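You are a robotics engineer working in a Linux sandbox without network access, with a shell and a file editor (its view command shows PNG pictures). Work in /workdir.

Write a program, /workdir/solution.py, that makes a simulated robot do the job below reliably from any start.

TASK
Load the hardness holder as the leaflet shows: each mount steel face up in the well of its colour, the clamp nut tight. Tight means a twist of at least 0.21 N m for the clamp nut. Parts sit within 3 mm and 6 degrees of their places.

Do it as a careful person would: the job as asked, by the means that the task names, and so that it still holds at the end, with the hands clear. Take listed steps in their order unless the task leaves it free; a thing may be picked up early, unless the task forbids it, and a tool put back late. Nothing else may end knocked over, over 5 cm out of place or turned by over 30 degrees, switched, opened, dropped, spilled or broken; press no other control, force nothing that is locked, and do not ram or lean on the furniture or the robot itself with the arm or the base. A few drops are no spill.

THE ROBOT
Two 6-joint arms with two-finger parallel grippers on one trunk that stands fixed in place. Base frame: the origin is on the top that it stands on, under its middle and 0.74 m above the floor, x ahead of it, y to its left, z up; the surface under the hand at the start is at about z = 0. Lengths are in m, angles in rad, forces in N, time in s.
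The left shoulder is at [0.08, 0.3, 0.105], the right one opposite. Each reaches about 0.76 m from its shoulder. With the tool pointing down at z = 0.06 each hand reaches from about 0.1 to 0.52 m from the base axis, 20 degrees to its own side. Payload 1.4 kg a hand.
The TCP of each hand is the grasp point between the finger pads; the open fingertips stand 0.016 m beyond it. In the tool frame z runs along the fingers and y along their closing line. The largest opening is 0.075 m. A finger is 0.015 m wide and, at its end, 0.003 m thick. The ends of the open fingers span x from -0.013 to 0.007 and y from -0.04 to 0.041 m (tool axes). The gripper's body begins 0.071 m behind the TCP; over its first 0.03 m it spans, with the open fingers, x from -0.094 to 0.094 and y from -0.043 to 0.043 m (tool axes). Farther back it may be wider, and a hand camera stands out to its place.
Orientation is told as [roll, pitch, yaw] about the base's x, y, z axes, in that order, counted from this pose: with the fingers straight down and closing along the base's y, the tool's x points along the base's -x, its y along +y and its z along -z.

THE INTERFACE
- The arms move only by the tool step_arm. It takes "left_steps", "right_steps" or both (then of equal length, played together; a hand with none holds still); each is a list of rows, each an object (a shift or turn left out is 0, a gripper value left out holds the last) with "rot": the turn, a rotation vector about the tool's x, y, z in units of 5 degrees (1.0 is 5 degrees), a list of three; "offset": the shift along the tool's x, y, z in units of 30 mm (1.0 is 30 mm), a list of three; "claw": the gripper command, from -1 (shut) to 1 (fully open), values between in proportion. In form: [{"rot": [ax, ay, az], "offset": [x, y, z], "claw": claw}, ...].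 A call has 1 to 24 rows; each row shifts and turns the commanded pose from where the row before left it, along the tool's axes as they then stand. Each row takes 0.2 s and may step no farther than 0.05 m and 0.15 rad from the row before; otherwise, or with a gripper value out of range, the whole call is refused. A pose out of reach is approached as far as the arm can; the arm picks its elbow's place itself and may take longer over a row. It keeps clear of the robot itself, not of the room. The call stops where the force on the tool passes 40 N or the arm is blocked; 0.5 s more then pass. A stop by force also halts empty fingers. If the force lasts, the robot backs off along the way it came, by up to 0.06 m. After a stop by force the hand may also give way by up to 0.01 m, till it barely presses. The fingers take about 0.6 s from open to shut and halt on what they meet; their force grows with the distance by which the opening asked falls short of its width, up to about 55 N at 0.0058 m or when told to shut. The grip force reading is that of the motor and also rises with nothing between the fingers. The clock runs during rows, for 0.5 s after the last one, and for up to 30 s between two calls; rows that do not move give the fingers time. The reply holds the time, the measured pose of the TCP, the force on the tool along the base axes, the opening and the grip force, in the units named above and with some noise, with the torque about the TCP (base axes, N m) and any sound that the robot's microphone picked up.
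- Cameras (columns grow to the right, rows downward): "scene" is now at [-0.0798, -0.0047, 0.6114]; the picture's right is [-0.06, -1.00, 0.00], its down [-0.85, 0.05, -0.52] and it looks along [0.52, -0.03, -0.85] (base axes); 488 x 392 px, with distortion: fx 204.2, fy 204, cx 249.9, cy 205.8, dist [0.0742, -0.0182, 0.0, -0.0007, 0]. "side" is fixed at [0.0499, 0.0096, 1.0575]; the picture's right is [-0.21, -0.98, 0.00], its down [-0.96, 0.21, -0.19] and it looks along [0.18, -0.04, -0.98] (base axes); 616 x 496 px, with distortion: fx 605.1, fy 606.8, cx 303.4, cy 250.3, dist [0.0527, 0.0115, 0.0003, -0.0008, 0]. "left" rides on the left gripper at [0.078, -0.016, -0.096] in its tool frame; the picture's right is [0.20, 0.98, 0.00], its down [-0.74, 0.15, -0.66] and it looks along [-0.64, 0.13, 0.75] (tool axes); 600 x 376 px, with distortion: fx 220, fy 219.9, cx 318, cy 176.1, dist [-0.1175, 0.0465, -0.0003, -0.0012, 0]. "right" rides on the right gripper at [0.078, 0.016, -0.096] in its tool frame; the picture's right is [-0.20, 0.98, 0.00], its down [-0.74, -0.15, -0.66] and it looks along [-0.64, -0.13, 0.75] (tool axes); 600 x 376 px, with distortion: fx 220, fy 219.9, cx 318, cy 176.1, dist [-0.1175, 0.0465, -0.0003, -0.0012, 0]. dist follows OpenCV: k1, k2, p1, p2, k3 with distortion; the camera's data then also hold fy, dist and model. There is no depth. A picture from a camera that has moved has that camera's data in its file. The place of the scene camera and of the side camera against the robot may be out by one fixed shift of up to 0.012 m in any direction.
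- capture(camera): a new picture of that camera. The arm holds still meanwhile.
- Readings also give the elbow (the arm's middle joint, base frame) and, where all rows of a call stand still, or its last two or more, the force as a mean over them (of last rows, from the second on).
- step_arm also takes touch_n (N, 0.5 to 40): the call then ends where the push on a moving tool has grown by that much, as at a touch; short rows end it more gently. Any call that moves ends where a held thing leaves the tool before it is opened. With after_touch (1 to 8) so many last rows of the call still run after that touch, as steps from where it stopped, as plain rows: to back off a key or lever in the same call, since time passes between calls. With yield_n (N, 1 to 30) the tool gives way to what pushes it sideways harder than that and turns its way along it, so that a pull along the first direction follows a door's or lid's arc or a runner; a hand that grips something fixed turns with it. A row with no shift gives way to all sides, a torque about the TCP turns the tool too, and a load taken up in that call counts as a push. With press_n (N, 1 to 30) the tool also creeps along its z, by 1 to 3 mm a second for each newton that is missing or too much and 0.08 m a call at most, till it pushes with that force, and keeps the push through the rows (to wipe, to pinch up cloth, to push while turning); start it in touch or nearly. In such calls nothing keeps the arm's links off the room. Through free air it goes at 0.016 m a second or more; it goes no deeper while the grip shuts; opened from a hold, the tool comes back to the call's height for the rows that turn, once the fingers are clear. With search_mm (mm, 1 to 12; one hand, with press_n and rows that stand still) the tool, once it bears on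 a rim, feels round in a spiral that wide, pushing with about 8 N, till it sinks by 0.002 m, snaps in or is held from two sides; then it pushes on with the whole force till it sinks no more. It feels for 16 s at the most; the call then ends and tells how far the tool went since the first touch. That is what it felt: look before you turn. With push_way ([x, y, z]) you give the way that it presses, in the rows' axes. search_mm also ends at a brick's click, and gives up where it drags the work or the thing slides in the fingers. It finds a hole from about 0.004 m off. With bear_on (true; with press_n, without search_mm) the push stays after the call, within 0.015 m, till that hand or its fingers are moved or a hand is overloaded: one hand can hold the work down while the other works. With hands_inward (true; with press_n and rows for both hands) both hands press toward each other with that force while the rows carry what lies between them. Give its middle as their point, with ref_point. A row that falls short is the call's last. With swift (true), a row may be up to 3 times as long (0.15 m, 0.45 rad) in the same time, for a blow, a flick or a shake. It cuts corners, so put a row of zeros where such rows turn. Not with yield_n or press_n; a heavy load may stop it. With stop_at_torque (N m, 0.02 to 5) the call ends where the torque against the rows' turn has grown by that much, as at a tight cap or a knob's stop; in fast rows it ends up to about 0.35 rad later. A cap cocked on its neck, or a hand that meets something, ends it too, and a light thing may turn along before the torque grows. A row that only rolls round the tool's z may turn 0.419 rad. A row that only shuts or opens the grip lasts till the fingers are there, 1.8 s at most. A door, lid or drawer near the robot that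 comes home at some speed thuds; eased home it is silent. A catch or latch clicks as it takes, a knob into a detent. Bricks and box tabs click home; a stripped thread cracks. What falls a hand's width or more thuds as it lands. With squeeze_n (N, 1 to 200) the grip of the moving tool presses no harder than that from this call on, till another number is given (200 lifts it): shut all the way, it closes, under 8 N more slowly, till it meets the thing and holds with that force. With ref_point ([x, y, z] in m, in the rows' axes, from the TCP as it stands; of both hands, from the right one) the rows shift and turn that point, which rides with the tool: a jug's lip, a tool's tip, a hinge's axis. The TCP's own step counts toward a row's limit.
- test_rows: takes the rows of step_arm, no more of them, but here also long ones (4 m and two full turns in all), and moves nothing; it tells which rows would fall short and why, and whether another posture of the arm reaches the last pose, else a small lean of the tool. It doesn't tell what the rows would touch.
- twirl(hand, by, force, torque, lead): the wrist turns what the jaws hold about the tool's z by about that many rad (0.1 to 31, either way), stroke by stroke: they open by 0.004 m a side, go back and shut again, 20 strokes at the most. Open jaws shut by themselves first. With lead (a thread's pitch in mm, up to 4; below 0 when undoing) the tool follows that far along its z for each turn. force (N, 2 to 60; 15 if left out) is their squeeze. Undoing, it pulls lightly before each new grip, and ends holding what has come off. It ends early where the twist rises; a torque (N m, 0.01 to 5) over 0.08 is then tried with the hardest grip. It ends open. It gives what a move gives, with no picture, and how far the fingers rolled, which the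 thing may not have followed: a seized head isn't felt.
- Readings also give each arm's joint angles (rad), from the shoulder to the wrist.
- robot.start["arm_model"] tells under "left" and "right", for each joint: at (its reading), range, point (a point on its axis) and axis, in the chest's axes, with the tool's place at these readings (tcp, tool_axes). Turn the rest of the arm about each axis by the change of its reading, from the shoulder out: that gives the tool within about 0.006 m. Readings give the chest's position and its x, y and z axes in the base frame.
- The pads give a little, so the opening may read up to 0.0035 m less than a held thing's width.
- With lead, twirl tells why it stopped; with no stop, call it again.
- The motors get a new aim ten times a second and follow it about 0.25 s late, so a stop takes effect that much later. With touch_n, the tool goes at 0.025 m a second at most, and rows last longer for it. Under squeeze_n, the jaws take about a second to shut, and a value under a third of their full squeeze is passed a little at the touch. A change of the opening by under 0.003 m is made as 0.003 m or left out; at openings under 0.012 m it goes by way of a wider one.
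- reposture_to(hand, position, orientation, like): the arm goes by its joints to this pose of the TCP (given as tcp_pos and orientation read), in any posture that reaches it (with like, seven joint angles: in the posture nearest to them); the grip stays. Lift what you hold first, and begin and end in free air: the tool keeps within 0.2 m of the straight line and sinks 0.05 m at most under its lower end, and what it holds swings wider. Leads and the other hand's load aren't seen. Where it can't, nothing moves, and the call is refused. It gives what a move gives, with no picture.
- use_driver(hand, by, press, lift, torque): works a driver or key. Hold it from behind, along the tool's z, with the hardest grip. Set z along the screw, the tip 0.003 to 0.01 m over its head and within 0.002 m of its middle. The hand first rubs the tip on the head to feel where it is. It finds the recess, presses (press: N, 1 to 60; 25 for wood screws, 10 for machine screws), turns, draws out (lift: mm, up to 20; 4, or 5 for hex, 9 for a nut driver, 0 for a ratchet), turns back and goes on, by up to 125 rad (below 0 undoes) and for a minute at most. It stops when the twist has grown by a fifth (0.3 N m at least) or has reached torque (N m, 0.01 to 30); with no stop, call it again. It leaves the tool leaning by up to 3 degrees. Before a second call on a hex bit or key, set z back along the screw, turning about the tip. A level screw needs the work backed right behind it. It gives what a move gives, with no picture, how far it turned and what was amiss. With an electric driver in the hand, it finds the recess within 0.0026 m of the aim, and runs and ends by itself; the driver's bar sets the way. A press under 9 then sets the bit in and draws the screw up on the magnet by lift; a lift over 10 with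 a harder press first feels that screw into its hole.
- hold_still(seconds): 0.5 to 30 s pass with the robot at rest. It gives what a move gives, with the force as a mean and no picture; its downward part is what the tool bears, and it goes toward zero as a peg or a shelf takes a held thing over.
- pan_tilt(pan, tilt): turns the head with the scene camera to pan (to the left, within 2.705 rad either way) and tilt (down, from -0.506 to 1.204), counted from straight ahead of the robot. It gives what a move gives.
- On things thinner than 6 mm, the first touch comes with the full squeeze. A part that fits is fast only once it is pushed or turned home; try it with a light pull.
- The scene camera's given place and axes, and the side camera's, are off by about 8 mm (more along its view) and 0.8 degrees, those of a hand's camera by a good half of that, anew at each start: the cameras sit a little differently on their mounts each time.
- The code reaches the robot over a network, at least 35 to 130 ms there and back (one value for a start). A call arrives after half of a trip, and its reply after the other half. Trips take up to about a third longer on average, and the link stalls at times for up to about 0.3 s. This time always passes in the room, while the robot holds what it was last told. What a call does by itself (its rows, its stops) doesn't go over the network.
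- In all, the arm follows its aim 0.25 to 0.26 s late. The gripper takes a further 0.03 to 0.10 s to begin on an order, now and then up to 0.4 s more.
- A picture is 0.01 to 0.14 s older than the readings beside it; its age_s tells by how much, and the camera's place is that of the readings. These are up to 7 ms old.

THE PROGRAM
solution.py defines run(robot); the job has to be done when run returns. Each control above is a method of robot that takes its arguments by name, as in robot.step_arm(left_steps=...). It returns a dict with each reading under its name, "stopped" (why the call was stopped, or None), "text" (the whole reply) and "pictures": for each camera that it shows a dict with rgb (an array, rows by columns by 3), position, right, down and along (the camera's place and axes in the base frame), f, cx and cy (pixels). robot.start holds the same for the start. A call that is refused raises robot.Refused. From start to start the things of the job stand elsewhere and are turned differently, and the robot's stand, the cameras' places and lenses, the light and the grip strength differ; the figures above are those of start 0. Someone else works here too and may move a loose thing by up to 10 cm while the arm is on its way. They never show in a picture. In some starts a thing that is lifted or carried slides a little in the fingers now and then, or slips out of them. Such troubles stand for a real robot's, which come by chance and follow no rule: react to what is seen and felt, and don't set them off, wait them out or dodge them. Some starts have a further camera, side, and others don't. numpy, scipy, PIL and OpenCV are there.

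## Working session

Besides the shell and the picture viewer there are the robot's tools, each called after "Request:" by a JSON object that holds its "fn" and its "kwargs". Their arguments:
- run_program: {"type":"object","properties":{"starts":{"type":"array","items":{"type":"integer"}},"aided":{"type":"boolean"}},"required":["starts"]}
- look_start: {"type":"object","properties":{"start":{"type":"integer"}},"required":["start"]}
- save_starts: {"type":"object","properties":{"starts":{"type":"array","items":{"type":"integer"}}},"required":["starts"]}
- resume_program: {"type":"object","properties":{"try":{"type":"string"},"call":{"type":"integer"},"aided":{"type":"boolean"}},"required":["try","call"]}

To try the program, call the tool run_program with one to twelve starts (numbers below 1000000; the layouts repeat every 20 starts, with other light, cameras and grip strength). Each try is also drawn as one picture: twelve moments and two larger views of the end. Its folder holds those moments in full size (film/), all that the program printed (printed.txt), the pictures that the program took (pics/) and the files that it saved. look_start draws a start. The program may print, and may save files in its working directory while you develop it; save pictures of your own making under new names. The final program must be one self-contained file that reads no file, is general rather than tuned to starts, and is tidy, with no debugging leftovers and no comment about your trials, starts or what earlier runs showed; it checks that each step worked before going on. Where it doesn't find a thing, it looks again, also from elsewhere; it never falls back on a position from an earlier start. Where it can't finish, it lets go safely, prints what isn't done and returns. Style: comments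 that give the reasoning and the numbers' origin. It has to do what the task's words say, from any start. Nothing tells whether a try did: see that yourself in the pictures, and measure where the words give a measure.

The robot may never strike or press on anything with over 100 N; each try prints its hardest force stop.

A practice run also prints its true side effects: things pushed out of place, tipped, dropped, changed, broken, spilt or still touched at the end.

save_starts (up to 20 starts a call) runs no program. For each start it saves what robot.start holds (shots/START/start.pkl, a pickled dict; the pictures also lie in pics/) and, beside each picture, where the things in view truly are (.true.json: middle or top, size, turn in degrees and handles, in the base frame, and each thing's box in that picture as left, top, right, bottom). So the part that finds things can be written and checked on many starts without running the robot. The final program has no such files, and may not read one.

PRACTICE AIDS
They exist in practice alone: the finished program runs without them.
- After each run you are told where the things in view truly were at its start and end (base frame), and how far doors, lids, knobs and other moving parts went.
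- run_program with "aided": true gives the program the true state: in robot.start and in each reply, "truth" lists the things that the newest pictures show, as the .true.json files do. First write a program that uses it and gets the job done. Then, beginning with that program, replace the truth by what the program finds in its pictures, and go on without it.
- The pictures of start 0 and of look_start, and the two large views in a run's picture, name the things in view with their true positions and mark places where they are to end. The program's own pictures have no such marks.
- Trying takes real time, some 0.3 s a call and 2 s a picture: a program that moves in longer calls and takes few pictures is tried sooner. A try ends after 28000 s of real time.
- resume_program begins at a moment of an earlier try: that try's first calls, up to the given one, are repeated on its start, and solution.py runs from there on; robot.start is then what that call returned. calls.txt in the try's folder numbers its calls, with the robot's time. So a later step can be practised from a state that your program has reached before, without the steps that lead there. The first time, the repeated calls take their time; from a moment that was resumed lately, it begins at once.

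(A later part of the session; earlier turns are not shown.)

```bash
cd /workdir; cat src/e_track.py src/f_find.py
```

```text
# ------------------------------------------------------------------------------------------------
# Measuring a part in a picture
# ------------------------------------------------------------------------------------------------

SHIFTS = np.mgrid[-5:6, -5:6, 0:1].reshape(3, -1).T * .0016


def outline(part, eye):
    """The part's visible edges in its own frame, for an eye given in that frame."""
    middle, radius, height = part.solids[0]
    eye, half = eye - middle * UP, height / 2
    bearing, aside = np.arctan2(eye[1], eye[0]), np.hypot(eye[0], eye[1])
    # The side faces the eye within `spread` of its bearing.
    spread = np.arccos(min(radius / max(aside, 1e-6), 1))
    count = 12 if radius < .01 else 28
    edges = []
    if part.kind == 'cover':
        top = middle + half
        far = bearing + np.linspace(spread, 2 * np.pi - spread, 70)[1:-1]
        near = bearing + np.linspace(-1.4, 1.4, 10)
        edges = [arc([0, 0, top], COVER_RADIUS, far),
                 arc([0, 0, middle - half], COVER_RADIUS,
                     bearing + spread * np.linspace(-.9, .9, int(spread / .08))),
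                 arc([0, 0, part.height / 2], BORE, near)]
        edges += [arc(well * [1, 1, 0] + top * UP, WINDOW, near) for well in WELLS.values()]
        edges += [circle([x, 0, top], PIN_HOLE, 16) for x in (-PIN_CIRCLE, PIN_CIRCLE)]
        return np.vstack(edges)
    for end in (1, -1):
        # The rims are chamfered by 0.5 mm.
        centre, rim = [0, 0, end * (half - .0002)], radius - .0001
        if end * eye[2] > half:
            edges.append(circle(centre, rim, count))
        else:
            edges.append(arc(centre, rim, bearing + spread * np.linspace(-.9, .9, count // 2)))
    # Seen from along the axis, the sides shrink to nothing.
    sides = int(height * aside / np.linalg.norm(eye) / .0025)
    for angle in (bearing - spread, bearing + spread)[:2 * (sides > 1)]:
        foot = radius * np.array([np.cos(angle), np.sin(angle), 0])
        edges.append(line(foot - half * UP, foot + half * UP, sides, ends=(.12, .88)))
    return moved(np.vstack(edges), middle * UP, np.eye(3))


def refit(view, world, part, pose, shifts, turns, reaches=(4, 3, 2, 2)):
    """Fit the part near a pose. It may move by about these shifts (m) and turns (rad)."""
    p, R = pose
    shifts, turns = np.reshape(shifts, (-1, 3)), np.reshape(turns, (-1, 3))
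    edges = outline(part, R.T @ (view.p - p))

    def pose_at(z):
        return p + z[:len(shifts)] @ shifts, rotation(z[len(shifts):] @ turns) @ R

    # So small a move hardly changes what is hidden.
    free = ~world.hidden(view.p, moved(edges, p, R)[:, :3], [part])
    fit = Fit(view, lambda z: moved(edges, *pose_at(z)), len(shifts) + len(turns), reaches,
              lambda points: view.shows(points) & free)
    fit.p, fit.R = pose_at(fit.z)
    return fit


def best_shift(view, part, p, R, shifts):
    """Try the outline at all these shifts: the best merit (0 to 1) and the place that has it."""
    edges = moved(outline(part, R.T @ (view.p - p)), p, R)
    edges = edges[view.shows(edges[:, :3])]
    if len(edges) < 12:
        return 0., p
    pixels, normals = view.normals(edges)
    pixels = pixels + (view.project(p + shifts) - view.project(p))[:, None]
    step = normals * max(1, .001 * view.focal[0] / np.linalg.norm(p - view.p))
    across, along = (np.linalg.norm(view.sample(pixels + way) - view.sample(pixels - way), axis=-1)
                     for way in (step, step[:, ::-1] * [-1, 1]))
    merit = ((across - along) / (across + 20)).mean(1)
    return merit.max(), p + shifts[merit.argmax()]


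def facing(view, p, R):
    """The part's axes, turned over if need be so that z is the end that faces the camera."""
    return R if (view.p - p) @ R[:, 2] > 0 else R @ DOWN


def face_marks(view, part, p, R):
    """Read the end face z of a part: is there a mount's steel on it, or a bore?

    The steel is a bolt cut lengthwise: a T, 19 mm long, with a head of 17 by 5 mm and a shank 9 mm
    wide. Gives the shares of the face's colour variance that a T and that a bore explain, and the
    axes turned so that x runs from the T's head to its end. None if the face is not in view.
    """
    grid = np.mgrid[-.0125:.0126:.0005, -.0125:.0126:.0005].reshape(2, -1).T
    grid = grid[np.linalg.norm(grid, axis=1) < .0128]
    points = p + np.c_[grid, np.full(len(grid), part.height / 2)] @ R.T
    seen = view.shows(points)
    if seen.mean() < .7 or unit(view.p - p) @ R[:, 2] < .3:
        return None
    grid, colours = grid[seen], view.sample(view.project(points[seen])[None])[0]
    colours = colours - colours.mean(0)
    angles = np.radians(np.arange(360))
    along = np.outer(np.cos(angles), grid[:, 0]) + np.outer(np.sin(angles), grid[:, 1])
    across = np.abs(np.outer(np.cos(angles), grid[:, 1]) - np.outer(np.sin(angles), grid[:, 0]))
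    depth = np.maximum(np.minimum(.0095 - np.abs(along), .0045 - across),
                       np.minimum(.0025 - np.abs(along + .007), .0085 - across))
    shape = np.tanh(np.vstack([depth, .005 - np.linalg.norm(grid, axis=1)]) / .0008)
    shape = unit(shape - shape.mean(1, keepdims=True))
    # A floor of 2 grey levels keeps the grain of a plain face from counting as a pattern.
    share = ((shape @ colours) ** 2).sum(1) / ((colours ** 2).sum() + 4 * colours.size)
    return share[:-1].max(), share[-1], R @ turn(2, angles[share[:-1].argmax()])


def adopt(view, part, p, R):
    """Take over a measured pose. An outline tells nothing of spin or ends, so these are kept."""
    if part.kind != 'cover' and part.p is not None:
        axis = part.R.T @ R[:, 2]
        R = part.R @ tipped_to(axis if axis[2] > 0 else -axis)
    part.p, part.R = p, R if part.kind == 'mount' or R[2, 2] > -.5 else R @ DOWN
    marks = face_marks(view, part, p, facing(view, p, R)) if part.kind == 'mount' else None
    # The steel is a mirror: what it reflects can spoil its shape, so only clear readings count.
    if marks and marks[0] > (.6 if part.steel == 'seen' else .4):
        change = rotation_vector(part.R.T @ marks[2])
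        # A reading scatters by 2 degrees; one that agrees with those before is averaged in.
        share = .4 if part.steel == 'seen' and np.linalg.norm(change) < .1 else 1
        part.R, part.steel = part.R @ rotation(share * change), 'seen'


def measure_grip(view, arm):
    """Measure how the held part sits in the fingers. False if its outline is not to be found."""
    part, (p, R) = arm.held, arm.pose()

    def fitted(start):
        # The pads fix the part sideways, but it may slide on them and swivel between them.
        return refit(view, arm.world, part, start, np.diag([.001, .0007, .001]) @ R.T,
                     np.diag([.01, .03, .03 * (part.kind == 'cover')]) @ R.T)

    fit = fitted((part.p, part.R))
    if fit.support < .6:
        pivot = p + R @ PINCH
        swivels = [rotation(angle * R[:, 1]) for angle in np.arange(-.5, .51, .1)]
        starts = [best_shift(view, part, pivot + swivel @ (part.p - pivot), swivel @ part.R,
                             SHIFTS[:, [0, 2, 1]] @ R.T) + (swivel @ part.R,) for swivel in swivels]
        slid = fitted(max(starts, key=lambda start: start[0])[1:])
        fit = slid if slid.support > fit.support + .15 else fit
    arm.last_fit = fit  #D
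    if fit.support < .35:
        return False
    # The glint on a rim feigns up to 3 degrees of swivel, so less than 4 is not believed. The
    # lower end, which is what has to be aimed, is seen directly and stays as fitted.
    if part.kind != 'cover' and fit.R[:, 2] @ part.R[:, 2] > np.cos(.07):
        fit.p, fit.R = fit.p + part.height / 2 * (part.R - fit.R)[:, 2], part.R
    adopt(view, part, fit.p, fit.R)
    arm.grip = R.T @ (part.p - p), R.T @ part.R
    return True


# ------------------------------------------------------------------------------------------------
# Finding parts
# ------------------------------------------------------------------------------------------------

# Each colour's range of hue (degrees), and the way in log RGB that it differs from board and table.
HUES = {'green': (125, 165), 'blue': (200, 235), 'red': (-12, 12), 'yellow': (41, 62),
        'brass': (29, 58)}
STANDS_OUT = {'green': (-1, 1, 0), 'blue': (-1, 0, 1), 'red': (1, -1, 0), 'yellow': (.5, .5, -1),
              'brass': (.5, .5, -1), 'white': (0, .5, .5), 'black': (-.5, -.5, 0)}
# Where parts can be, as a box: the board and 12 cm around it, but not behind the leaflet's foot.
BENCH = (-.21, -.45, .19, .45)


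def has_colour(colours, name):
    """How well (0 to 1) colours have a part's hue, or its want of one. Glare pales them a lot."""
    hsv = cv2.cvtColor(colours.reshape(1, -1, 3), cv2.COLOR_RGB2HSV).reshape(colours.shape)
    hue, saturation = hsv[..., 0], hsv[..., 1]
    if name not in HUES:
        return np.clip((.36 - saturation) / .1, 0, 1)
    low, high = HUES[name]
    beyond = np.abs(wrap(hue - (low + high) / 2, 360)) - (high - low) / 2
    return np.clip(1 - beyond / 5, 0, 1) * np.clip((saturation - .12) / .1, 0, 1)


def standing_out(colours, name):
    return np.log(colours + 8) @ np.float32(STANDS_OUT[name])


def blobs(view, part, count=4):
    """Places where a patch of the part's size and colour stands out on most sides."""
    pitch, (_, radius, height) = .002, part.solids[0]
    points, image = view.plan_view(BENCH[:2], BENCH[2:], BOARD[4] + .7 * height, pitch)
    seen = view.shows(points) & (np.linalg.norm(points - view.p, axis=-1) < .42)
    image = cv2.GaussianBlur(image, (0, 0), 1)
    level, own = standing_out(image, part.colour), has_colour(image, part.colour)
    total = sides = 0
    for way in circle([0, 0, 0], 1 / pitch, 16)[:, :2]:
        inner, outer = (tuple(np.round(way * r).astype(int)) for r in (radius - .004, radius + .008))
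        both = np.roll(seen, inner, (0, 1)) & np.roll(seen, outer, (0, 1))
        contrast = np.roll(level, inner, (0, 1)) - np.roll(level, outer, (0, 1))
        total = total + both * np.roll(own, inner, (0, 1)) * np.clip(contrast / .25, -1, 1)
        sides = sides + both
    merit = cv2.GaussianBlur(total / np.maximum(sides, 12), (0, 0), 1.5)
    peaks = (merit == cv2.dilate(merit, np.ones((11, 11)))) & (merit > .35)
    return points[peaks][merit[peaks].argsort()[::-1][:count]]


def resting_poses(view, part, spot):
    """The poses in which the part could rest on the line of sight to a spot, with their odds."""
    headings = np.radians(np.arange(0, 360, 20))
    if part.kind == 'cover':
        attitudes = turn(2, np.radians(np.arange(0, 180, 5)))
    else:
        leans = (.4, .6, np.pi / 2) if part.kind != 'pin' else (1.3, np.pi / 2)
        attitudes = [np.eye(3)] + [turn(2, heading) @ turn(1, lean) for lean in leans
                                   for heading in headings]
    stand = STANDS[2]
    p = view.p + (spot - view.p) * (stand[3] + part.height / 2 - view.p[2]) / (spot[2] - view.p[2])
    if part.kind == 'washer' and np.linalg.norm(p[:2] - stand[:2]) < .015:
        yield p, np.eye(3), 1.
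        return
    for R, level in itertools.product(attitudes, (0, BOARD[4], PLATE[4], FLOOR)):
        p = view.p + (spot - view.p) * (level + part.rise(R) - view.p[2]) / (spot[2] - view.p[2])
        # What is under the part and at its two ends; the place is still unsure by some mm.
        reach = np.hypot(part.radius, part.height / 2) * unit(R[:, 2] * [1, 1, 0])
        under = ground(p + .007 * np.array([[1, 1, 0], [-1, 1, 0], [1, -1, 0], [-1, -1, 0]]))
        if level == FLOOR:
            holes = {'mount': WELLS.values(), 'pin': PIN_HOLES}.get(part.kind, ())
            if R[2, 2] == 1 and any(np.linalg.norm((p - hole)[:2]) < .007 for hole in holes):
                yield p, R, 1.
        elif R[2, 2] == 1:
            if level == under.max():
                yield p, R, 1.
        elif R[2, 2] < .01:
            if level in under:
                yield p, R, .9
        elif level == ground(p + reach):
            # A part leans only on something: mostly a step, seldom cloth or another part.
            yield p, R, .95 if ground(p - reach) > level else .75


def match(view, world, part, spot):
    """The resting pose near a spot whose outline fits the picture best, as a Fit, or None."""
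    tries = []
    for p, R, odds in resting_poses(view, part, spot):
        merit, p = best_shift(view, part, p, R, SHIFTS)
        tries.append((odds * merit, p, R, odds))
    tries.sort(key=lambda entry: -entry[0])
    fits = []
    for _, p, R, odds in tries[:2] + [entry for entry in tries[2:] if entry[2][2, 2] == 1][:1]:
        turns = np.diag([.02, .02, .05]) if part.kind == 'cover' else .1 * np.eye(3) * (odds < 1)
        for reaches in ((3, 2), (2, 2)):
            fit = refit(view, world, part, (p, R), np.diag([.002, .002, .0003 + .001 * (odds < 1)]),
                        turns[turns.any(1)], reaches)
            p, R = fit.p, fit.R
        fit.score = odds * fit.support * min(fit.in_view / .7, 1)
        fits.append(fit)
    return max(fits, key=lambda fit: fit.score, default=None)


def likeness(view, world, part, p, R):
    """How well (0 to 1) what is seen there suits the part, all round its outline and on its face."""
    middle, radius, height = part.solids[0]
    rims = moved(np.vstack([circle([0, 0, middle + end * height / 2], radius, 40)
                            for end in (1, -1)]), p, R)[:, :3]
    hull = cv2.convexHull(view.project(rims).astype(np.float32), returnPoints=False).ravel()
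    hull = rims[np.r_[hull, hull[0]]]
    run = np.r_[0, np.linalg.norm(np.diff(view.project(hull), axis=0), axis=1).cumsum()]
    points = np.stack([np.interp(np.arange(32) / 32 * run[-1], run, c) for c in hull.T], 1)
    # The colours 2 px, or 1.3 mm if that is more, to either side of the silhouette.
    pixels = view.project(points)
    out = unit(np.roll(pixels, -1, 0) - np.roll(pixels, 1, 0))[:, ::-1] * [1, -1]
    step = out * max(2, .0013 * view.focal[0] / np.linalg.norm(p - view.p))
    inner, outer = view.sample(pixels + np.array([-step, step]))
    seen = view.shows(points) & ~world.hidden(view.p, points, [part])
    contrast = standing_out(inner, part.colour) - standing_out(outer, part.colour)
    suits = (seen * has_colour(inner, part.colour) * np.clip(contrast / .12, 0, 1)).sum() \
        / max(seen.sum(), 20)
    # Black mount and nut, and yellow mount and washer, differ mainly in what is on their faces.
    if part.kind in ('mount', 'washer', 'nut'):
        marks = face_marks(view, part, p, facing(view, p, R))
        lead = (marks[0] - marks[1]) * (1 if part.kind == 'mount' else -1) if marks else 0
        suits *= np.clip(.9 + lead, .4, 1)
    return suits


def sight(view, world, part, spot):
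    """Match the part near a spot and score the result, from 0 to 1. None if nothing fits."""
    fit = match(view, world, part, spot)
    if fit:
        fit.score *= likeness(view, world, part, fit.p, fit.R)
        fit.view, fit.like = view, (part.kind, part.colour)
    return fit


def track(view, world, part):
    """Measure a part that is known to within some mm. It need not be in full view."""
    p, R = best_shift(view, part, part.p, part.R, SHIFTS)[1], part.R
    upright = abs(R[2, 2]) > .995
    turns = np.diag([0, 0, .03] if upright else [.04 * (abs(R[2, 2]) > .1)] * 2 + [.04])
    # Away from the holder the camera's height is unsure, and the part's size has to tell it.
    shifts = np.diag([.002, .002, .0004 if view.trusted and upright else .002])
    for reaches in ((3, 2), (2, 2)):
        fit = refit(view, world, part, (p, R), shifts, turns[turns.any(1)], reaches)
        p, R = fit.p, fit.R
    return fit.support > .55 and fit.used > 14 and likeness(view, world, part, p, R) > .2 and fit


def in_plain_view(view, world, part):
    """Whether the part could not be missed in this picture, if it is where it is thought to be."""
    _, radius, height = part.solids[0]
    rim = circle(part.p + height / 4 * UP, radius, 12)[:, :3]
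    return (np.linalg.norm(part.p - view.p) < .36 and unit(view.p - part.p)[2] > .55
            and (view.shows(rim, 8) & ~world.hidden(view.p, rim, [part])).mean() > .8)


def accounted_for(world, fit):
    """Whether a sighting is only another, known part seen again, or was found to be nothing."""
    beyond = fit.p + .03 * unit(fit.p - fit.view.p)
    for part in world.parts:
        for middle, radius, height in part.solids if part.p is not None else ():
            if behind_cylinder(fit.view.p, beyond[None], part.p + middle * part.R[:, 2],
                               part.R[:, 2], radius + .003, height + .004)[0]:
                return True
    return any(like == fit.like and np.linalg.norm(fit.p - p) < .012 for like, p in world.mirages)


def assign(world, sightings, least):
    """Give the sightings that score at least so much to the missing parts, the best first."""
    for fit in sorted(sightings, key=lambda fit: -fit.score):
        for part in world.missing():
            if fit.score >= least and fit.like == (part.kind, part.colour) \
                    and not accounted_for(world, fit):
                adopt(fit.view, part, fit.p, fit.R)
                part.quality = 0.


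def observe(view, world, parts):
    """Measure these parts anew where the picture shows them; forget those that are gone.

    Gives the sightings of whatever parts are then missing. The clear ones are taken at once.
    """
    for part in parts:
        if part.p is None or not in_plain_view(view, world, part):
            continue
        fit = sight(view, world, part, part.p)
        score = fit.score if fit else 0.
        quality = score * (1 if view.trusted else .8) / np.linalg.norm(part.p - view.p)
        if score > .4:
            part.doubts = 0
            if quality > part.quality:
                adopt(view, part, fit.p, fit.R)
                part.quality = quality
        elif score < .25:
            # Glare can hide a part from one place, but hardly from two.
            part.doubts += 1
            if part.doubts > 1:
                part.forget()
    sightings = []
    for part in {(part.kind, part.colour): part for part in world.missing()}.values():
        for fit in filter(None, (sight(view, world, part, spot) for spot in blobs(view, part))):
            # The plate is full of round things in the parts' colours, and parts seldom lie on it.
            fit.score *= .55 if inside(PLATE, fit.p) else 1
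            sightings.append(fit)
    assign(world, sightings, .7)
    return sightings
```

```bash
cd /workdir; cat src/g_plan.py
```

```text
# ------------------------------------------------------------------------------------------------
# Choosing where to look from, how to grip and where to set down
# ------------------------------------------------------------------------------------------------

# How far below a part's top it is pinched. The fingertips reach 5 mm further, and have to stay
# above the plate when the part is in its seat.
PINCH_DEPTH = {'mount': .004, 'pin': .007, 'cover': .006, 'washer': 0., 'nut': .005}
# A part that is let go on its rim falls flat if it leans less than atan(width / height), which is
# 56 degrees for a mount and 19 for a pin. These limits (rad) keep well inside that.
SAFE_LEAN = {'mount': .6, 'pin': .15, 'cover': .08, 'washer': .3, 'nut': .5}
YAWS = np.radians(np.arange(0, 360, 15))
PITCHES = np.radians(np.arange(-40, 49, 8))
# A pitched hand has less of the part in its pads, and sees less well how it holds it.
PITCH_COST = 5
# Tool axes with a level closing line, by pitch and yaw.
ATTITUDES = turn(2, YAWS) @ turn(1, PITCHES)[:, None] @ DOWN
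HOVER = .03
RELAY_COST = 2.5        # what one more pick and place is worth, against awkward poses
STROKE_STEP = .12       # rad; a row of step_arm may turn by 0.15


def shortfall(value, least, enough):
    """A cost that is 0 from `enough` on, 1 at `least`, and infinite below that."""
    return np.where(value < least, np.inf, (np.maximum(enough - value, 0) / (enough - least)) ** 2)


def pose_costs(arm, p, R, gap, but):
    """How awkward tool poses are, for the joints and for what stands around."""
    q, margin = arm.solve(p, R)
    cost = 2 * shortfall(np.minimum(margin, arm.solve(p + HOVER * UP, R)[1]), .03, .25)
    fine = np.isfinite(cost)
    if fine.any():
        fingers, rest, clutter = arm.clearances(q[fine], gap, but)
        # The robot's own body is known only to 12 mm; the robot itself has the last word on that.
        cost[fine] += (3 * shortfall(fingers, .0005, .008) + 2 * shortfall(rest, .003, .025)
                       + 6 * shortfall(clutter, -.08, .01)
                       + 5 * shortfall(arm.own_clearance(q[fine]), -.012, .03))
    return cost


def viewpoint(arm, target, distance, wanted=-UP, tried=()):
    """Cost, posture and line of sight for a look at the target, as near the wanted way as can be.

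    Lines of sight that were tried before are avoided.
    """
    yaw, pitch, aside, scale = (grid.ravel() for grid in np.meshgrid(
        YAWS, np.radians(range(-30, 31, 10)), (-.5, 0, .5), (.8, 1, 1.2)))
    R = turn(2, yaw) @ turn(1, pitch) @ DOWN
    # These rays are drawn well above the fingertips in the picture.
    ray = apply(R @ arm.camera_axes, unit(np.c_[aside, 0 * aside - .4, 0 * aside + 1]))
    p = target - distance * scale[:, None] * ray - R @ arm.camera_place
    q, margin = arm.solve(p, R)
    cost = (shortfall(margin, 0, .1) + 6 * (1 - ray @ wanted) + .3 * np.abs(q - arm.q).max(1)
            + np.abs(aside) + 2 * np.abs(scale - 1) + shortfall(p[:, 2], .07, .08))
    for way in tried:
        cost += 3 * shortfall(np.linalg.norm(ray - way, axis=1), 0, .6)
    likely = cost.argsort()[:400]
    fingers, rest, clutter = arm.clearances(q[likely], WIDEST, [arm.held])
    room = np.min([fingers, rest, arm.own_clearance(q[likely])], 0)
    cost = cost[likely] + shortfall(room, .02, .04) + shortfall(clutter, -.02, .02)
    best = likely[cost.argmin()]
    return cost.min(), q[best], ray[best]


def opening(part):
    return 2 * part.radius + (.02 if part.kind == 'pin' else .014)


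def grip_pose(part, p, R, yaw, pitch):
    """Tool poses that close squarely across a part's axis, about along the level line at `yaw`."""
    closing = turn(2, yaw)[..., 1]
    closing = unit(closing - (closing @ R[:, 2])[..., None] * R[:, 2])
    up = unit(UP - closing[..., 2:] * closing)
    tool = np.stack([np.cross(closing, up), closing, up], -1) @ turn(1, pitch) @ DOWN
    # Near the top of a standing part, near the +z end of a lying pin, else in the middle.
    end = (abs(R[2, 2]) > .5 or part.kind == 'pin') * (1 if R[2, 2] > -.5 else -1)
    place = p + end * R[:, 2] * (part.height / 2 - PINCH_DEPTH[part.kind]) - tool @ PINCH
    # On a low part the pinch moves up a little, so that the fingertips clear the ground.
    tips = gripper_points(opening(part))[0]
    tips = place[..., None, :] + tips[tips[:, 2] > 0] @ transposed(tool)
    lack = np.clip(.0015 - (tips[..., 2] - ground(tips)).min(-1), 0, .004)
    return place + lack[..., None] * UP, tool


def grips(arm, part, yaws=None, pitches=PITCHES):
    """The ways to take a part where it is: cost, yaw, pitch, and the part's pose in the tool."""
    p, R = part.p, part.R
    if yaws is None:
        yaws = (YAWS if abs(R[2, 2]) > .5 else YAWS[::12]) + np.arctan2(R[1, 2], R[0, 2])
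    yaw, pitch = (grid.ravel() for grid in np.meshgrid(yaws, pitches))
    place, tool = grip_pose(part, p, R, yaw, pitch)
    cost = (pose_costs(arm, place, tool, opening(part), [part]) + PITCH_COST * pitch ** 2
            + shortfall(-np.abs(tool[:, 2, 1]), -.45, 0))
    for move in part.failed:
        if move.arm is arm:
            cost += 2 * np.exp(-(wrap(yaw - move.yaw) / .4) ** 2 - ((pitch - move.pitch) / .3) ** 2)
    order = cost.argsort()[:np.isfinite(cost).sum()]
    back = transposed(tool[order])
    return cost[order], yaw[order], pitch[order], apply(back, p - place[order]), back @ R


def standing_costs(arm, part, p, gap):
    """Costs, by pitch and yaw, of having the hand on the part while it stands upright at p."""
    place, tool = grip_pose(part, p, np.eye(3), *np.meshgrid(YAWS, PITCHES))
    return pose_costs(arm, place, tool, gap, [part]) + PITCH_COST * PITCHES[:, None] ** 2


class Seat:
    """Where a part belongs: its middle, and the turns that it may have there.

    Its underside meets the seat at the height `rim`, and ends at the height `floor`.
    """

    def __init__(self, part, xy, floor, rim, yaws=YAWS):
        self.p = np.array([xy[0], xy[1], floor + part.height / 2])
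        self.floor, self.rim, self.yaws = floor, rim, np.array(yaws)


class Move:
    """One pick and place: the arm, the grip's yaw and pitch, and the part's pose at the end."""

    def __init__(self, cost=np.inf, arm=None, yaw=0., pitch=0., p=None, R=None, final=False):
        self.cost, self.arm, self.yaw, self.pitch = cost, arm, yaw, pitch
        self.p, self.R, self.final = p, R, final


def cheapest(moves):
    return min(moves, key=lambda move: move.cost, default=Move())


def direct_move(arm, part, ways, seat):
    """The best of these grips for taking the part straight to its seat."""
    cost, yaw, pitch, held_p, held_R = ways
    R = turn(2, seat.yaws)
    tool = R @ transposed(held_R)[:, None]
    # Part and fingers may end 2 mm high; the part then drops that far when it is let go.
    place = seat.p + .002 * UP - apply(tool, held_p[:, None])
    # A slanting tool is less sure in place, and sees the seat less well.
    cost = cost[:, None] + PITCH_COST * tilt(tool @ DOWN) ** 2
    over = place + (seat.rim - seat.floor) * UP
    cost = cost + 2 * shortfall(arm.solve(over, tool)[1], .03, .15)
    # Only the likeliest are worth the test for clearance.
    likely = np.unravel_index(cost.ravel().argsort()[:min(np.isfinite(cost).sum(), 400)], cost.shape)
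    if not len(likely[0]):
        return Move()
    cost = cost[likely] + pose_costs(arm, place[likely], tool[likely], 2 * part.radius + .006, [part])
    grip, end = (index[cost.argmin()] for index in likely)
    return Move(cost.min(), arm, yaw[grip], pitch[grip], seat.p, R[end], True)


class Relays:
    """Free spots on the board for setting a part down, and the cost of going on from each."""

    def __init__(self, world, arms, part, seat):
        self.part, width = part, part.solids[0][1]
        spots = np.mgrid[-.055:.14:.035, -.29:.3:.03, 0:1].reshape(3, -1).T + BOARD[4] * UP
        room = np.min([np.linalg.norm((spots - centre)[:, :2], axis=1) - radius
                       for centre, _, radius, _ in world.cylinders([part])], 0)
        spots = spots[(room > width + .018) & inside(BOARD, spots, -min(width + .015, .06))
                      & ~inside(PLATE, spots, width + .008)]
        self.spots = spots[np.abs(spots[:, 1]).argsort()[:40]]
        self.standing = {arm: np.array([standing_costs(arm, part, spot + part.height / 2 * UP,
                                                       opening(part)) for spot in self.spots])
                         .reshape(-1, *ATTITUDES.shape[:2]) for arm in arms}
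        # From a standing part, by its turn: the hand keeps its pitch and its yaw on the part.
        self.upright = np.full((len(self.spots), len(YAWS)), np.inf)
        for arm in arms if seat else ():
            there = (standing_costs(arm, part, seat.p + .002 * UP, 2 * part.radius + .006)
                     + PITCH_COST * PITCHES[:, None] ** 2)
            there = np.min([np.roll(there, -step, 1) for step in yaw_steps(seat.yaws)], 0)
            self.upright = np.minimum(self.upright, np.stack(
                [(self.standing[arm] + np.roll(there, step, 1)).min((1, 2))
                 for step in range(len(YAWS))], 1))
        if not seat:
            self.upright[:] = 0
        # From a lying part, by where its top points: the hand has to come leaning over that end.
        best = np.min(list(self.standing.values()), 0)
        self.lying = 2 * RELAY_COST + 5 + np.minimum(
            best[:, -3:].min(1), np.roll(best[:, :2].min(1), len(YAWS) // 2, 1))

    def move(self, arm, ways):
        """The best of these grips for a move to one of the spots, counting what is then left."""
        part, (cost, yaw, pitch, held_p, held_R) = self.part, (values[:120] for values in ways)
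        R = ATTITUDES @ held_R[:, None, None]
        lean, safe = tilt(R), SAFE_LEAN[part.kind]
        heading = yaw_steps(np.arctan2(R[..., 1, 2], R[..., 0, 2]))
        onward = self.upright[:, yaw_steps(spin(R))] + 5 * shortfall(-lean, -safe, 0) ** 2
        if part.kind in ('mount', 'pin'):       # on its side a mount is steady within 33 degrees
            onward = np.minimum(onward, self.lying[:, heading]
                                + 3 * shortfall(-np.abs(lean - np.pi / 2), -.4, 0))
        total = RELAY_COST + cost[:, None, None] + self.standing[arm][:, None] + onward
        likely = total.ravel().argsort()[:min(np.isfinite(total).sum(), 60)]
        if not len(likely):
            return Move()
        spot, grip, *attitude = np.unravel_index(likely, total.shape)
        tool, R = ATTITUDES[tuple(attitude)], R[(grip, *attitude)]
        p = self.spots[spot] + part.rise(R)[:, None] * UP
        # The table was for an upright part held as usual; this is the pose as it will truly be.
        total = total.ravel()[likely] + np.maximum(0, pose_costs(
            arm, p + .001 * UP - apply(tool, held_p[grip]), tool, opening(part), [part])
            - self.standing[arm][(spot, *attitude)])
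        best = total.argmin()
        return Move(total[best], arm, yaw[grip[best]], pitch[grip[best]], p[best], R[best])


def yaw_steps(angles):
    return np.round(angles / YAWS[1]).astype(int) % len(YAWS)


def plan(world, arms, part, seat, ways):
    """The best next move for a part, given each arm's ways to grip it. No seat: just aside."""
    ways = {arm: way for arm, way in ways.items() if len(way[0])}
    moves = [direct_move(arm, part, way, seat) for arm, way in ways.items()
             if seat and (part.kind != 'mount' or part.steel == 'seen') and not part.ill_held]
    if ways and cheapest(moves).cost > RELAY_COST + min(way[0][0] for way in ways.values()) + 1:
        relays = Relays(world, arms, part, seat)
        moves += [relays.move(arm, way) for arm, way in ways.items()]
    return cheapest(moves)


def stroke_yaws(arm, p):
    """The yaws, clockwise, through which the upright hand can turn about this point."""
    yaws = -STROKE_STEP * np.arange(-25, 26) - arm.solve(p, DOWN)[0][5]
    q, margin = arm.solve(p + np.zeros((len(yaws), 3)), turn(2, yaws) @ DOWN)
    fine = (margin > .12) & (arm.own_clearance(q) > .02)
    runs = [[yaw for yaw, _ in run] for ok, run
            in itertools.groupby(zip(yaws, fine), key=lambda entry: entry[1]) if ok]
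    return np.array(max(runs, key=len, default=[]))
```

```bash
cd /workdir; sed -n 1,330p src/h_job.py
```

```text
# ------------------------------------------------------------------------------------------------
# The job
# ------------------------------------------------------------------------------------------------

SQUEEZE = 45            # N; the parts are solid, and this keeps them from swivelling at a touch
PLAY = .0008            # how well a part is aimed: the seats have 0.5 mm of room, and chamfers
THREAD_START = STUD[3] - .004       # the stud's tip is plain, so the nut drops on this far
THREAD_PITCH = .0015
NUT_OPENING = .05       # passes the nut's corners, 35.5 mm across, with 7 mm to spare
# The task asks for 0.21 N m. The reading holds up to 0.09 of friction and scatters by 0.04.
TIGHT = .42


class GiveUp(Exception):
    """A step cannot be carried on; the message says why."""


class Job:
    def __init__(self, robot):
        self.robot, self.world, self.arms, self.arm = robot, World(), [], None
        self.tight = False

    def run(self):
        world = self.world
        self.set_up()
        self.search(world.parts, whole=True)
        # The leaflet has all the bolts' heads towards the robot.
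        mounts = {part: Seat(part, WELLS[part.colour], FLOOR, PLATE[4], [0.])
                  for part in world.mounts}
        pins = {part: Seat(part, hole, FLOOR, PLATE[4]) for part, hole in zip(world.pins, PIN_HOLES)}
        self.load(mounts)
        for _ in range(2):
            if self.review(mounts):
                break
            self.load(mounts)
        self.load(pins)
        floor = COVER_SEAT
        for part, yaws in ((world.cover, [0, np.pi]), (world.washer, YAWS)):
            self.load({part: Seat(part, (0, 0), floor, STUD[3], yaws)})
            floor += part.height
        self.screw_down(world.nut, floor + world.nut.height / 2)

    def leave(self):
        """Set down whatever is still held, and draw the hand clear."""
        for _ in range(4):
            try:
                self.free_hand()
                return self.park()
            except Interrupted:
                self.recover()

    # -- the arms take turns --

    def set_up(self):
        picture = self.robot.start['pictures']['scene']
        for pan, head_tilt in ((0, 1.), (-.3, .9), (.3, .9), (0, 1.2), (None, None)):
            found = locate_holder(picture)
            if found:
                break
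            if pan is None:
                raise GiveUp('the holder was not found')
            self.robot.pan_tilt(pan=pan, tilt=head_tilt)
            picture = self.robot.capture(camera='scene')['pictures']['scene']
        for hand in ('right', 'left'):
            arm = Arm(self.robot, hand, self.world, *found)
            arm.calibrate_camera(self.robot.start['pictures'][hand])
            p, R = arm.pose()
            arm.glide(p + [-.02, 0, .05], R)
            self.arms.append(arm)

    def park(self):
        """Swing the working arm out and up, where it is out of the other's way and view."""
        if self.arm:
            self.arm.travel(np.array([.5 * self.arm.side, .1, -.1, -.25, 0, 0]))
        self.arm = None

    def use(self, arm):
        if self.arm is not arm:
            self.park()
        self.arm, tried = arm, []
        while not arm.anchored:
            cost, posture, ray = viewpoint(arm, np.array([0, .02 * arm.side, PLATE[4]]), .26,
                                           tried=tried)
            if len(tried) > 4 or np.isinf(cost):
                raise GiveUp(f'the {arm.hand} hand camera does not find the holder')
            tried.append(ray)
            arm.travel(posture)
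            arm.look()

    def recover(self):
        """After a stop: draw back upwards, and make sure of the commanded pose again."""
        arm = self.arm
        if arm and not arm.in_step:
            with contextlib.suppress(Interrupted):
                p, R = arm.pose()
                arm.glide(p + .03 * UP, R, free=False)
            arm.resync()

    # -- looking --

    def look_at(self, target, distance, wanted=-UP, tried=None):
        """A picture of the target from the hand that is best placed, or None if there is none."""
        tried = [] if tried is None else tried
        choices = [viewpoint(arm, target, distance, wanted, tried) + (arm,) for arm in self.arms]
        cost, posture, ray, arm = min(choices, key=lambda c: c[0] + .8 * (c[3] is not self.arm))
        if np.isinf(cost):
            return None
        tried.append(ray)
        try:
            self.use(arm)
            arm.travel(posture, gap=WIDEST)
        except Interrupted:
            self.recover()
            return None
        return arm.look()

    def search(self, wanted, whole=False):
        """Look over the bench till these parts are found, outwards from where one was last seen.

        The `whole` search covers the board and its surroundings first in any case, from the left.
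        """
        world, sightings = self.world, []
        spots = np.mgrid[-.16:.161:.04, -.42:.421:.04, 0:1].reshape(3, -1).T
        spots[:, 2] = ground(spots) + .01
        usual = np.abs(spots[:, 1] - .02) < .37
        order = (np.abs(spots[:, 1]) + (spots[:, 1] < -.03) + 2 * ~usual if whole
                 else np.linalg.norm(spots - world.last_seen, axis=1))
        tried = []
        for least in (.5, .35):
            unseen = np.ones(len(spots), bool)
            while unseen.any():
                if not (whole and (unseen & usual).any()):
                    assign(world, sightings, least if whole else .6)
                    if all(part.p is not None for part in wanted):
                        return
                first = np.flatnonzero(unseen)[order[unseen].argmin()]
                near = unseen & (np.linalg.norm(spots - spots[first], axis=1) < .13)
                unseen[first] = False
                view = self.look_at(spots[near].mean(0), .26, tried=list(tried))
                if view:
                    sightings += observe(view, world, world.loose())
                    ray = spots - view.p
                    unseen &= ~(view.shows(circle([0, 0, 0], .018, 4)[:, None, :3] + spots).all(0)
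                                & (np.linalg.norm(ray, axis=1) < .36) & (unit(ray)[:, 2] < -.68)
                                & ~behind_plate(view.p, spots))
                    note('search', [p.name for p in world.missing()])  #D
            assign(world, sightings, least)
            if all(part.p is not None for part in wanted):
                return
            # The second round looks on a slant, which brings other glare and other shadows.
            tried, whole = [-UP], False

    def inspect(self, part):
        """Look closely at a part, from several sides if need be, till its steel face is known."""
        tried, votes = [], 0
        for attempt in range(5):
            axis = part.R[:, 2] * (-1) ** attempt
            wanted = -unit(UP + axis) if abs(axis[2]) < .5 else -axis * np.sign(axis[2])
            view = self.look_at(part.p, .17 + 1.6 * part.solids[0][1], wanted, tried)
            if view:
                part.quality = 0.
                before = part.p
                observe(view, self.world, self.near(part.p))
                note('inspect', part)  #D
                if part.p is None:
                    self.world.mirages.append(((part.kind, part.colour), before))
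                    return
                if part.quality and (part.kind != 'mount' or part.steel == 'seen'):
                    return
                R = facing(view, part.p, part.R)
                marks = part.quality and face_marks(view, part, part.p, R)
                if marks and marks[0] < .2:
                    votes -= np.sign(R[:, 2] @ part.R[:, 2])
                # Two looks at a plain end, and none at the other, put the steel on that other.
                if abs(votes) > 1:
                    break
        if votes:
            part.R, part.steel = part.R if votes > 0 else part.R @ DOWN, 'inferred'

    def near(self, p):
        return [part for part in self.world.loose() if part is not self.arm.held
                and part.p is not None and np.linalg.norm(part.p - p) < part.solids[0][1] + .09]

    def check(self, part, place, view):
        """See whether a part sits at its place, in this picture or two more; if not, it is lost."""
        tried = []
        for attempt in range(3):
            if attempt:
                slant = unit((place - self.arms[attempt - 1].foot) * [1, 1, 0])
                view = self.look_at(place, .17 + part.solids[0][1], unit(slant - 1.5 * UP), tried)
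            if view:
                fit = refit(view, self.world, part, (place, turn(2, spin(part.R))),
                            np.diag([.0007, .0007, .0005]), [0, 0, .02 * (part.kind == 'cover')])
                note('  check %.2f %d' % (fit.support, fit.used), (fit.p - place) * 1e3)  #D
                if fit.support > .55 and np.linalg.norm(fit.p - place) < .002:
                    adopt(view, part, fit.p, fit.R)
                    part.seated = True
                    note('SEATED', part)  #D
                    return
        self.world.last_seen = place
        part.forget()

    def review(self, mounts):
        """Whether all the mounts are right. One whose steel is askew has to be set again."""
        view = self.look_at(PLATE[4] * UP, .19)
        for part, seat in mounts.items():
            self.check(part, seat.p, view)
            part.seated = part.seated and abs(spin(part.R)) < np.radians(4.5)
        return all(part.seated for part in mounts)

    # -- one part after another --

    def load(self, seats):
        """Seat these parts, each time the one that is easiest to get hold of."""
        def awkwardness(part):
            costs = [-1] if part.p is None else [cost for arm in self.arms
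                                                 for cost in grips(arm, part)[0][:1]]
            return failures[part], min(costs, default=np.inf)

        failures = dict.fromkeys(seats, 0)
        while not all(part.seated for part in seats):
            part = min((part for part in seats if not part.seated), key=awkwardness)
            try:
                self.bring(part, seats[part])
            except GiveUp as why:
                note('GAVE UP', why)  #D
                failures[part] += 1
                if failures[part] > 2:
                    raise why
                self.start_afresh(part)

    def start_afresh(self, part):
        """Before another go at a part: drop what was held against it, and clear a neighbour away."""
        with contextlib.suppress(Interrupted, GiveUp):
            self.free_hand()
            self.world.mirages.clear()
            for arm in self.arms:
                arm.barred.clear()
            if part.p is not None:
                part.quality = 0.
                room = {other: np.linalg.norm(other.p - part.p) - other.solids[0][1] - part.radius
                        for other in self.world.loose() if other.p is not None and other is not part}
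                # An open finger and its clearance take up 3 cm.
                if room and min(room.values()) < .03:
                    self.bring(min(room, key=room.get), None)
        self.recover()

    def bring(self, part, seat):
        """Move a part to its seat by whatever steps that takes; with no seat, out of the way."""
        for _ in range(24):
            try:
                if self.arm and self.arm.held is part:
                    self.put(part, seat)
                    if part.seated or not seat:
                        return
                elif self.arm and self.arm.held:
                    self.free_hand()
                elif part.p is None:
                    self.search([part])
                    if part.p is None:
                        raise GiveUp(f'the {part.name} was not found')
                elif part.doubts or not part.quality or (part.kind == 'mount' and not part.steel):
                    self.inspect(part)
                    part.quality, part.doubts = part.quality or 1., 0
                    part.steel = part.steel or (part.p is not None and 'inferred')
                else:
                    self.pick(part, seat)
            except Interrupted as why:
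                note('INTERRUPTED', why)  #D
                self.recover()
        raise GiveUp(f'the {part.name} would not go to its place')

    # -- taking hold --

    def pick(self, part, seat):
        move = plan(self.world, self.arms, part, seat, {arm: grips(arm, part) for arm in self.arms})
        note('plan', part, move)  #D
        if np.isinf(move.cost):
            raise GiveUp(f'there is no way to take the {part.name}')
        try:
            self.use(move.arm)
            self.reach(part, seat, move)
            self.take(part)
        except Interrupted:
            part.failed.append(move)
            raise

    def reach(self, part, seat, move):
        """Bring the open fingers down round a part, measuring it again at every step."""
        world, arm = self.world, self.arm

        def target(back):
            p, R = grip_pose(part, part.p, part.R, move.yaw, move.pitch)
            return p + back * unit(UP - R[2, 1] * R[:, 1]), R

        def measure(parts):
            view = arm.look()
            fit, part.quality = track(view, world, part), 0.
            observe(view, world, [other for other in parts if other is not part or not fit])
            if fit:
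                adopt(view, part, fit.p, fit.R)
                part.quality, part.doubts = 1., 0
            note('  pick', part, arm, part.p is not None and target(0))  #D
            if part.p is None or not part.quality:
                part.doubts += 1
                raise Interrupted('the part is not where it was')

        # The aim will lie about 12 mm under the tool, and it is the aim that the robot judges.
        arm.travel(arm.solve(*target(.035))[0], gap=opening(part),
                   beyond=[arm.solve(*target(-.012))[0]])
        before = part.p
        measure(self.near(part.p))
        now = plan(world, self.arms, part, seat, {arm: grips(arm, part, [move.yaw], [move.pitch])})
        if now.cost > move.cost + 2.5 or np.linalg.norm(part.p - before) > .02:
            raise Interrupted('things are not as they were seen before')
        for back, allowed in ((.017, [.004, .003, .004]), (0, [.002, .003, .0015])):
            for _ in range(3):
                arm.glide(*target(back), stride=.015)
                measure([part])
                p, R = arm.pose()
                if (np.abs((p - target(back)[0]) @ R) < allowed).all():
                    break

    def take(self, part):
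        """Shut the fingers on a part, lift it, and see how it sits in them."""
        arm = self.arm
        arm.set_fingers(0, squeeze_n=SQUEEZE)
        arm.send([{}] * 2)
        p, R = arm.pose()
```

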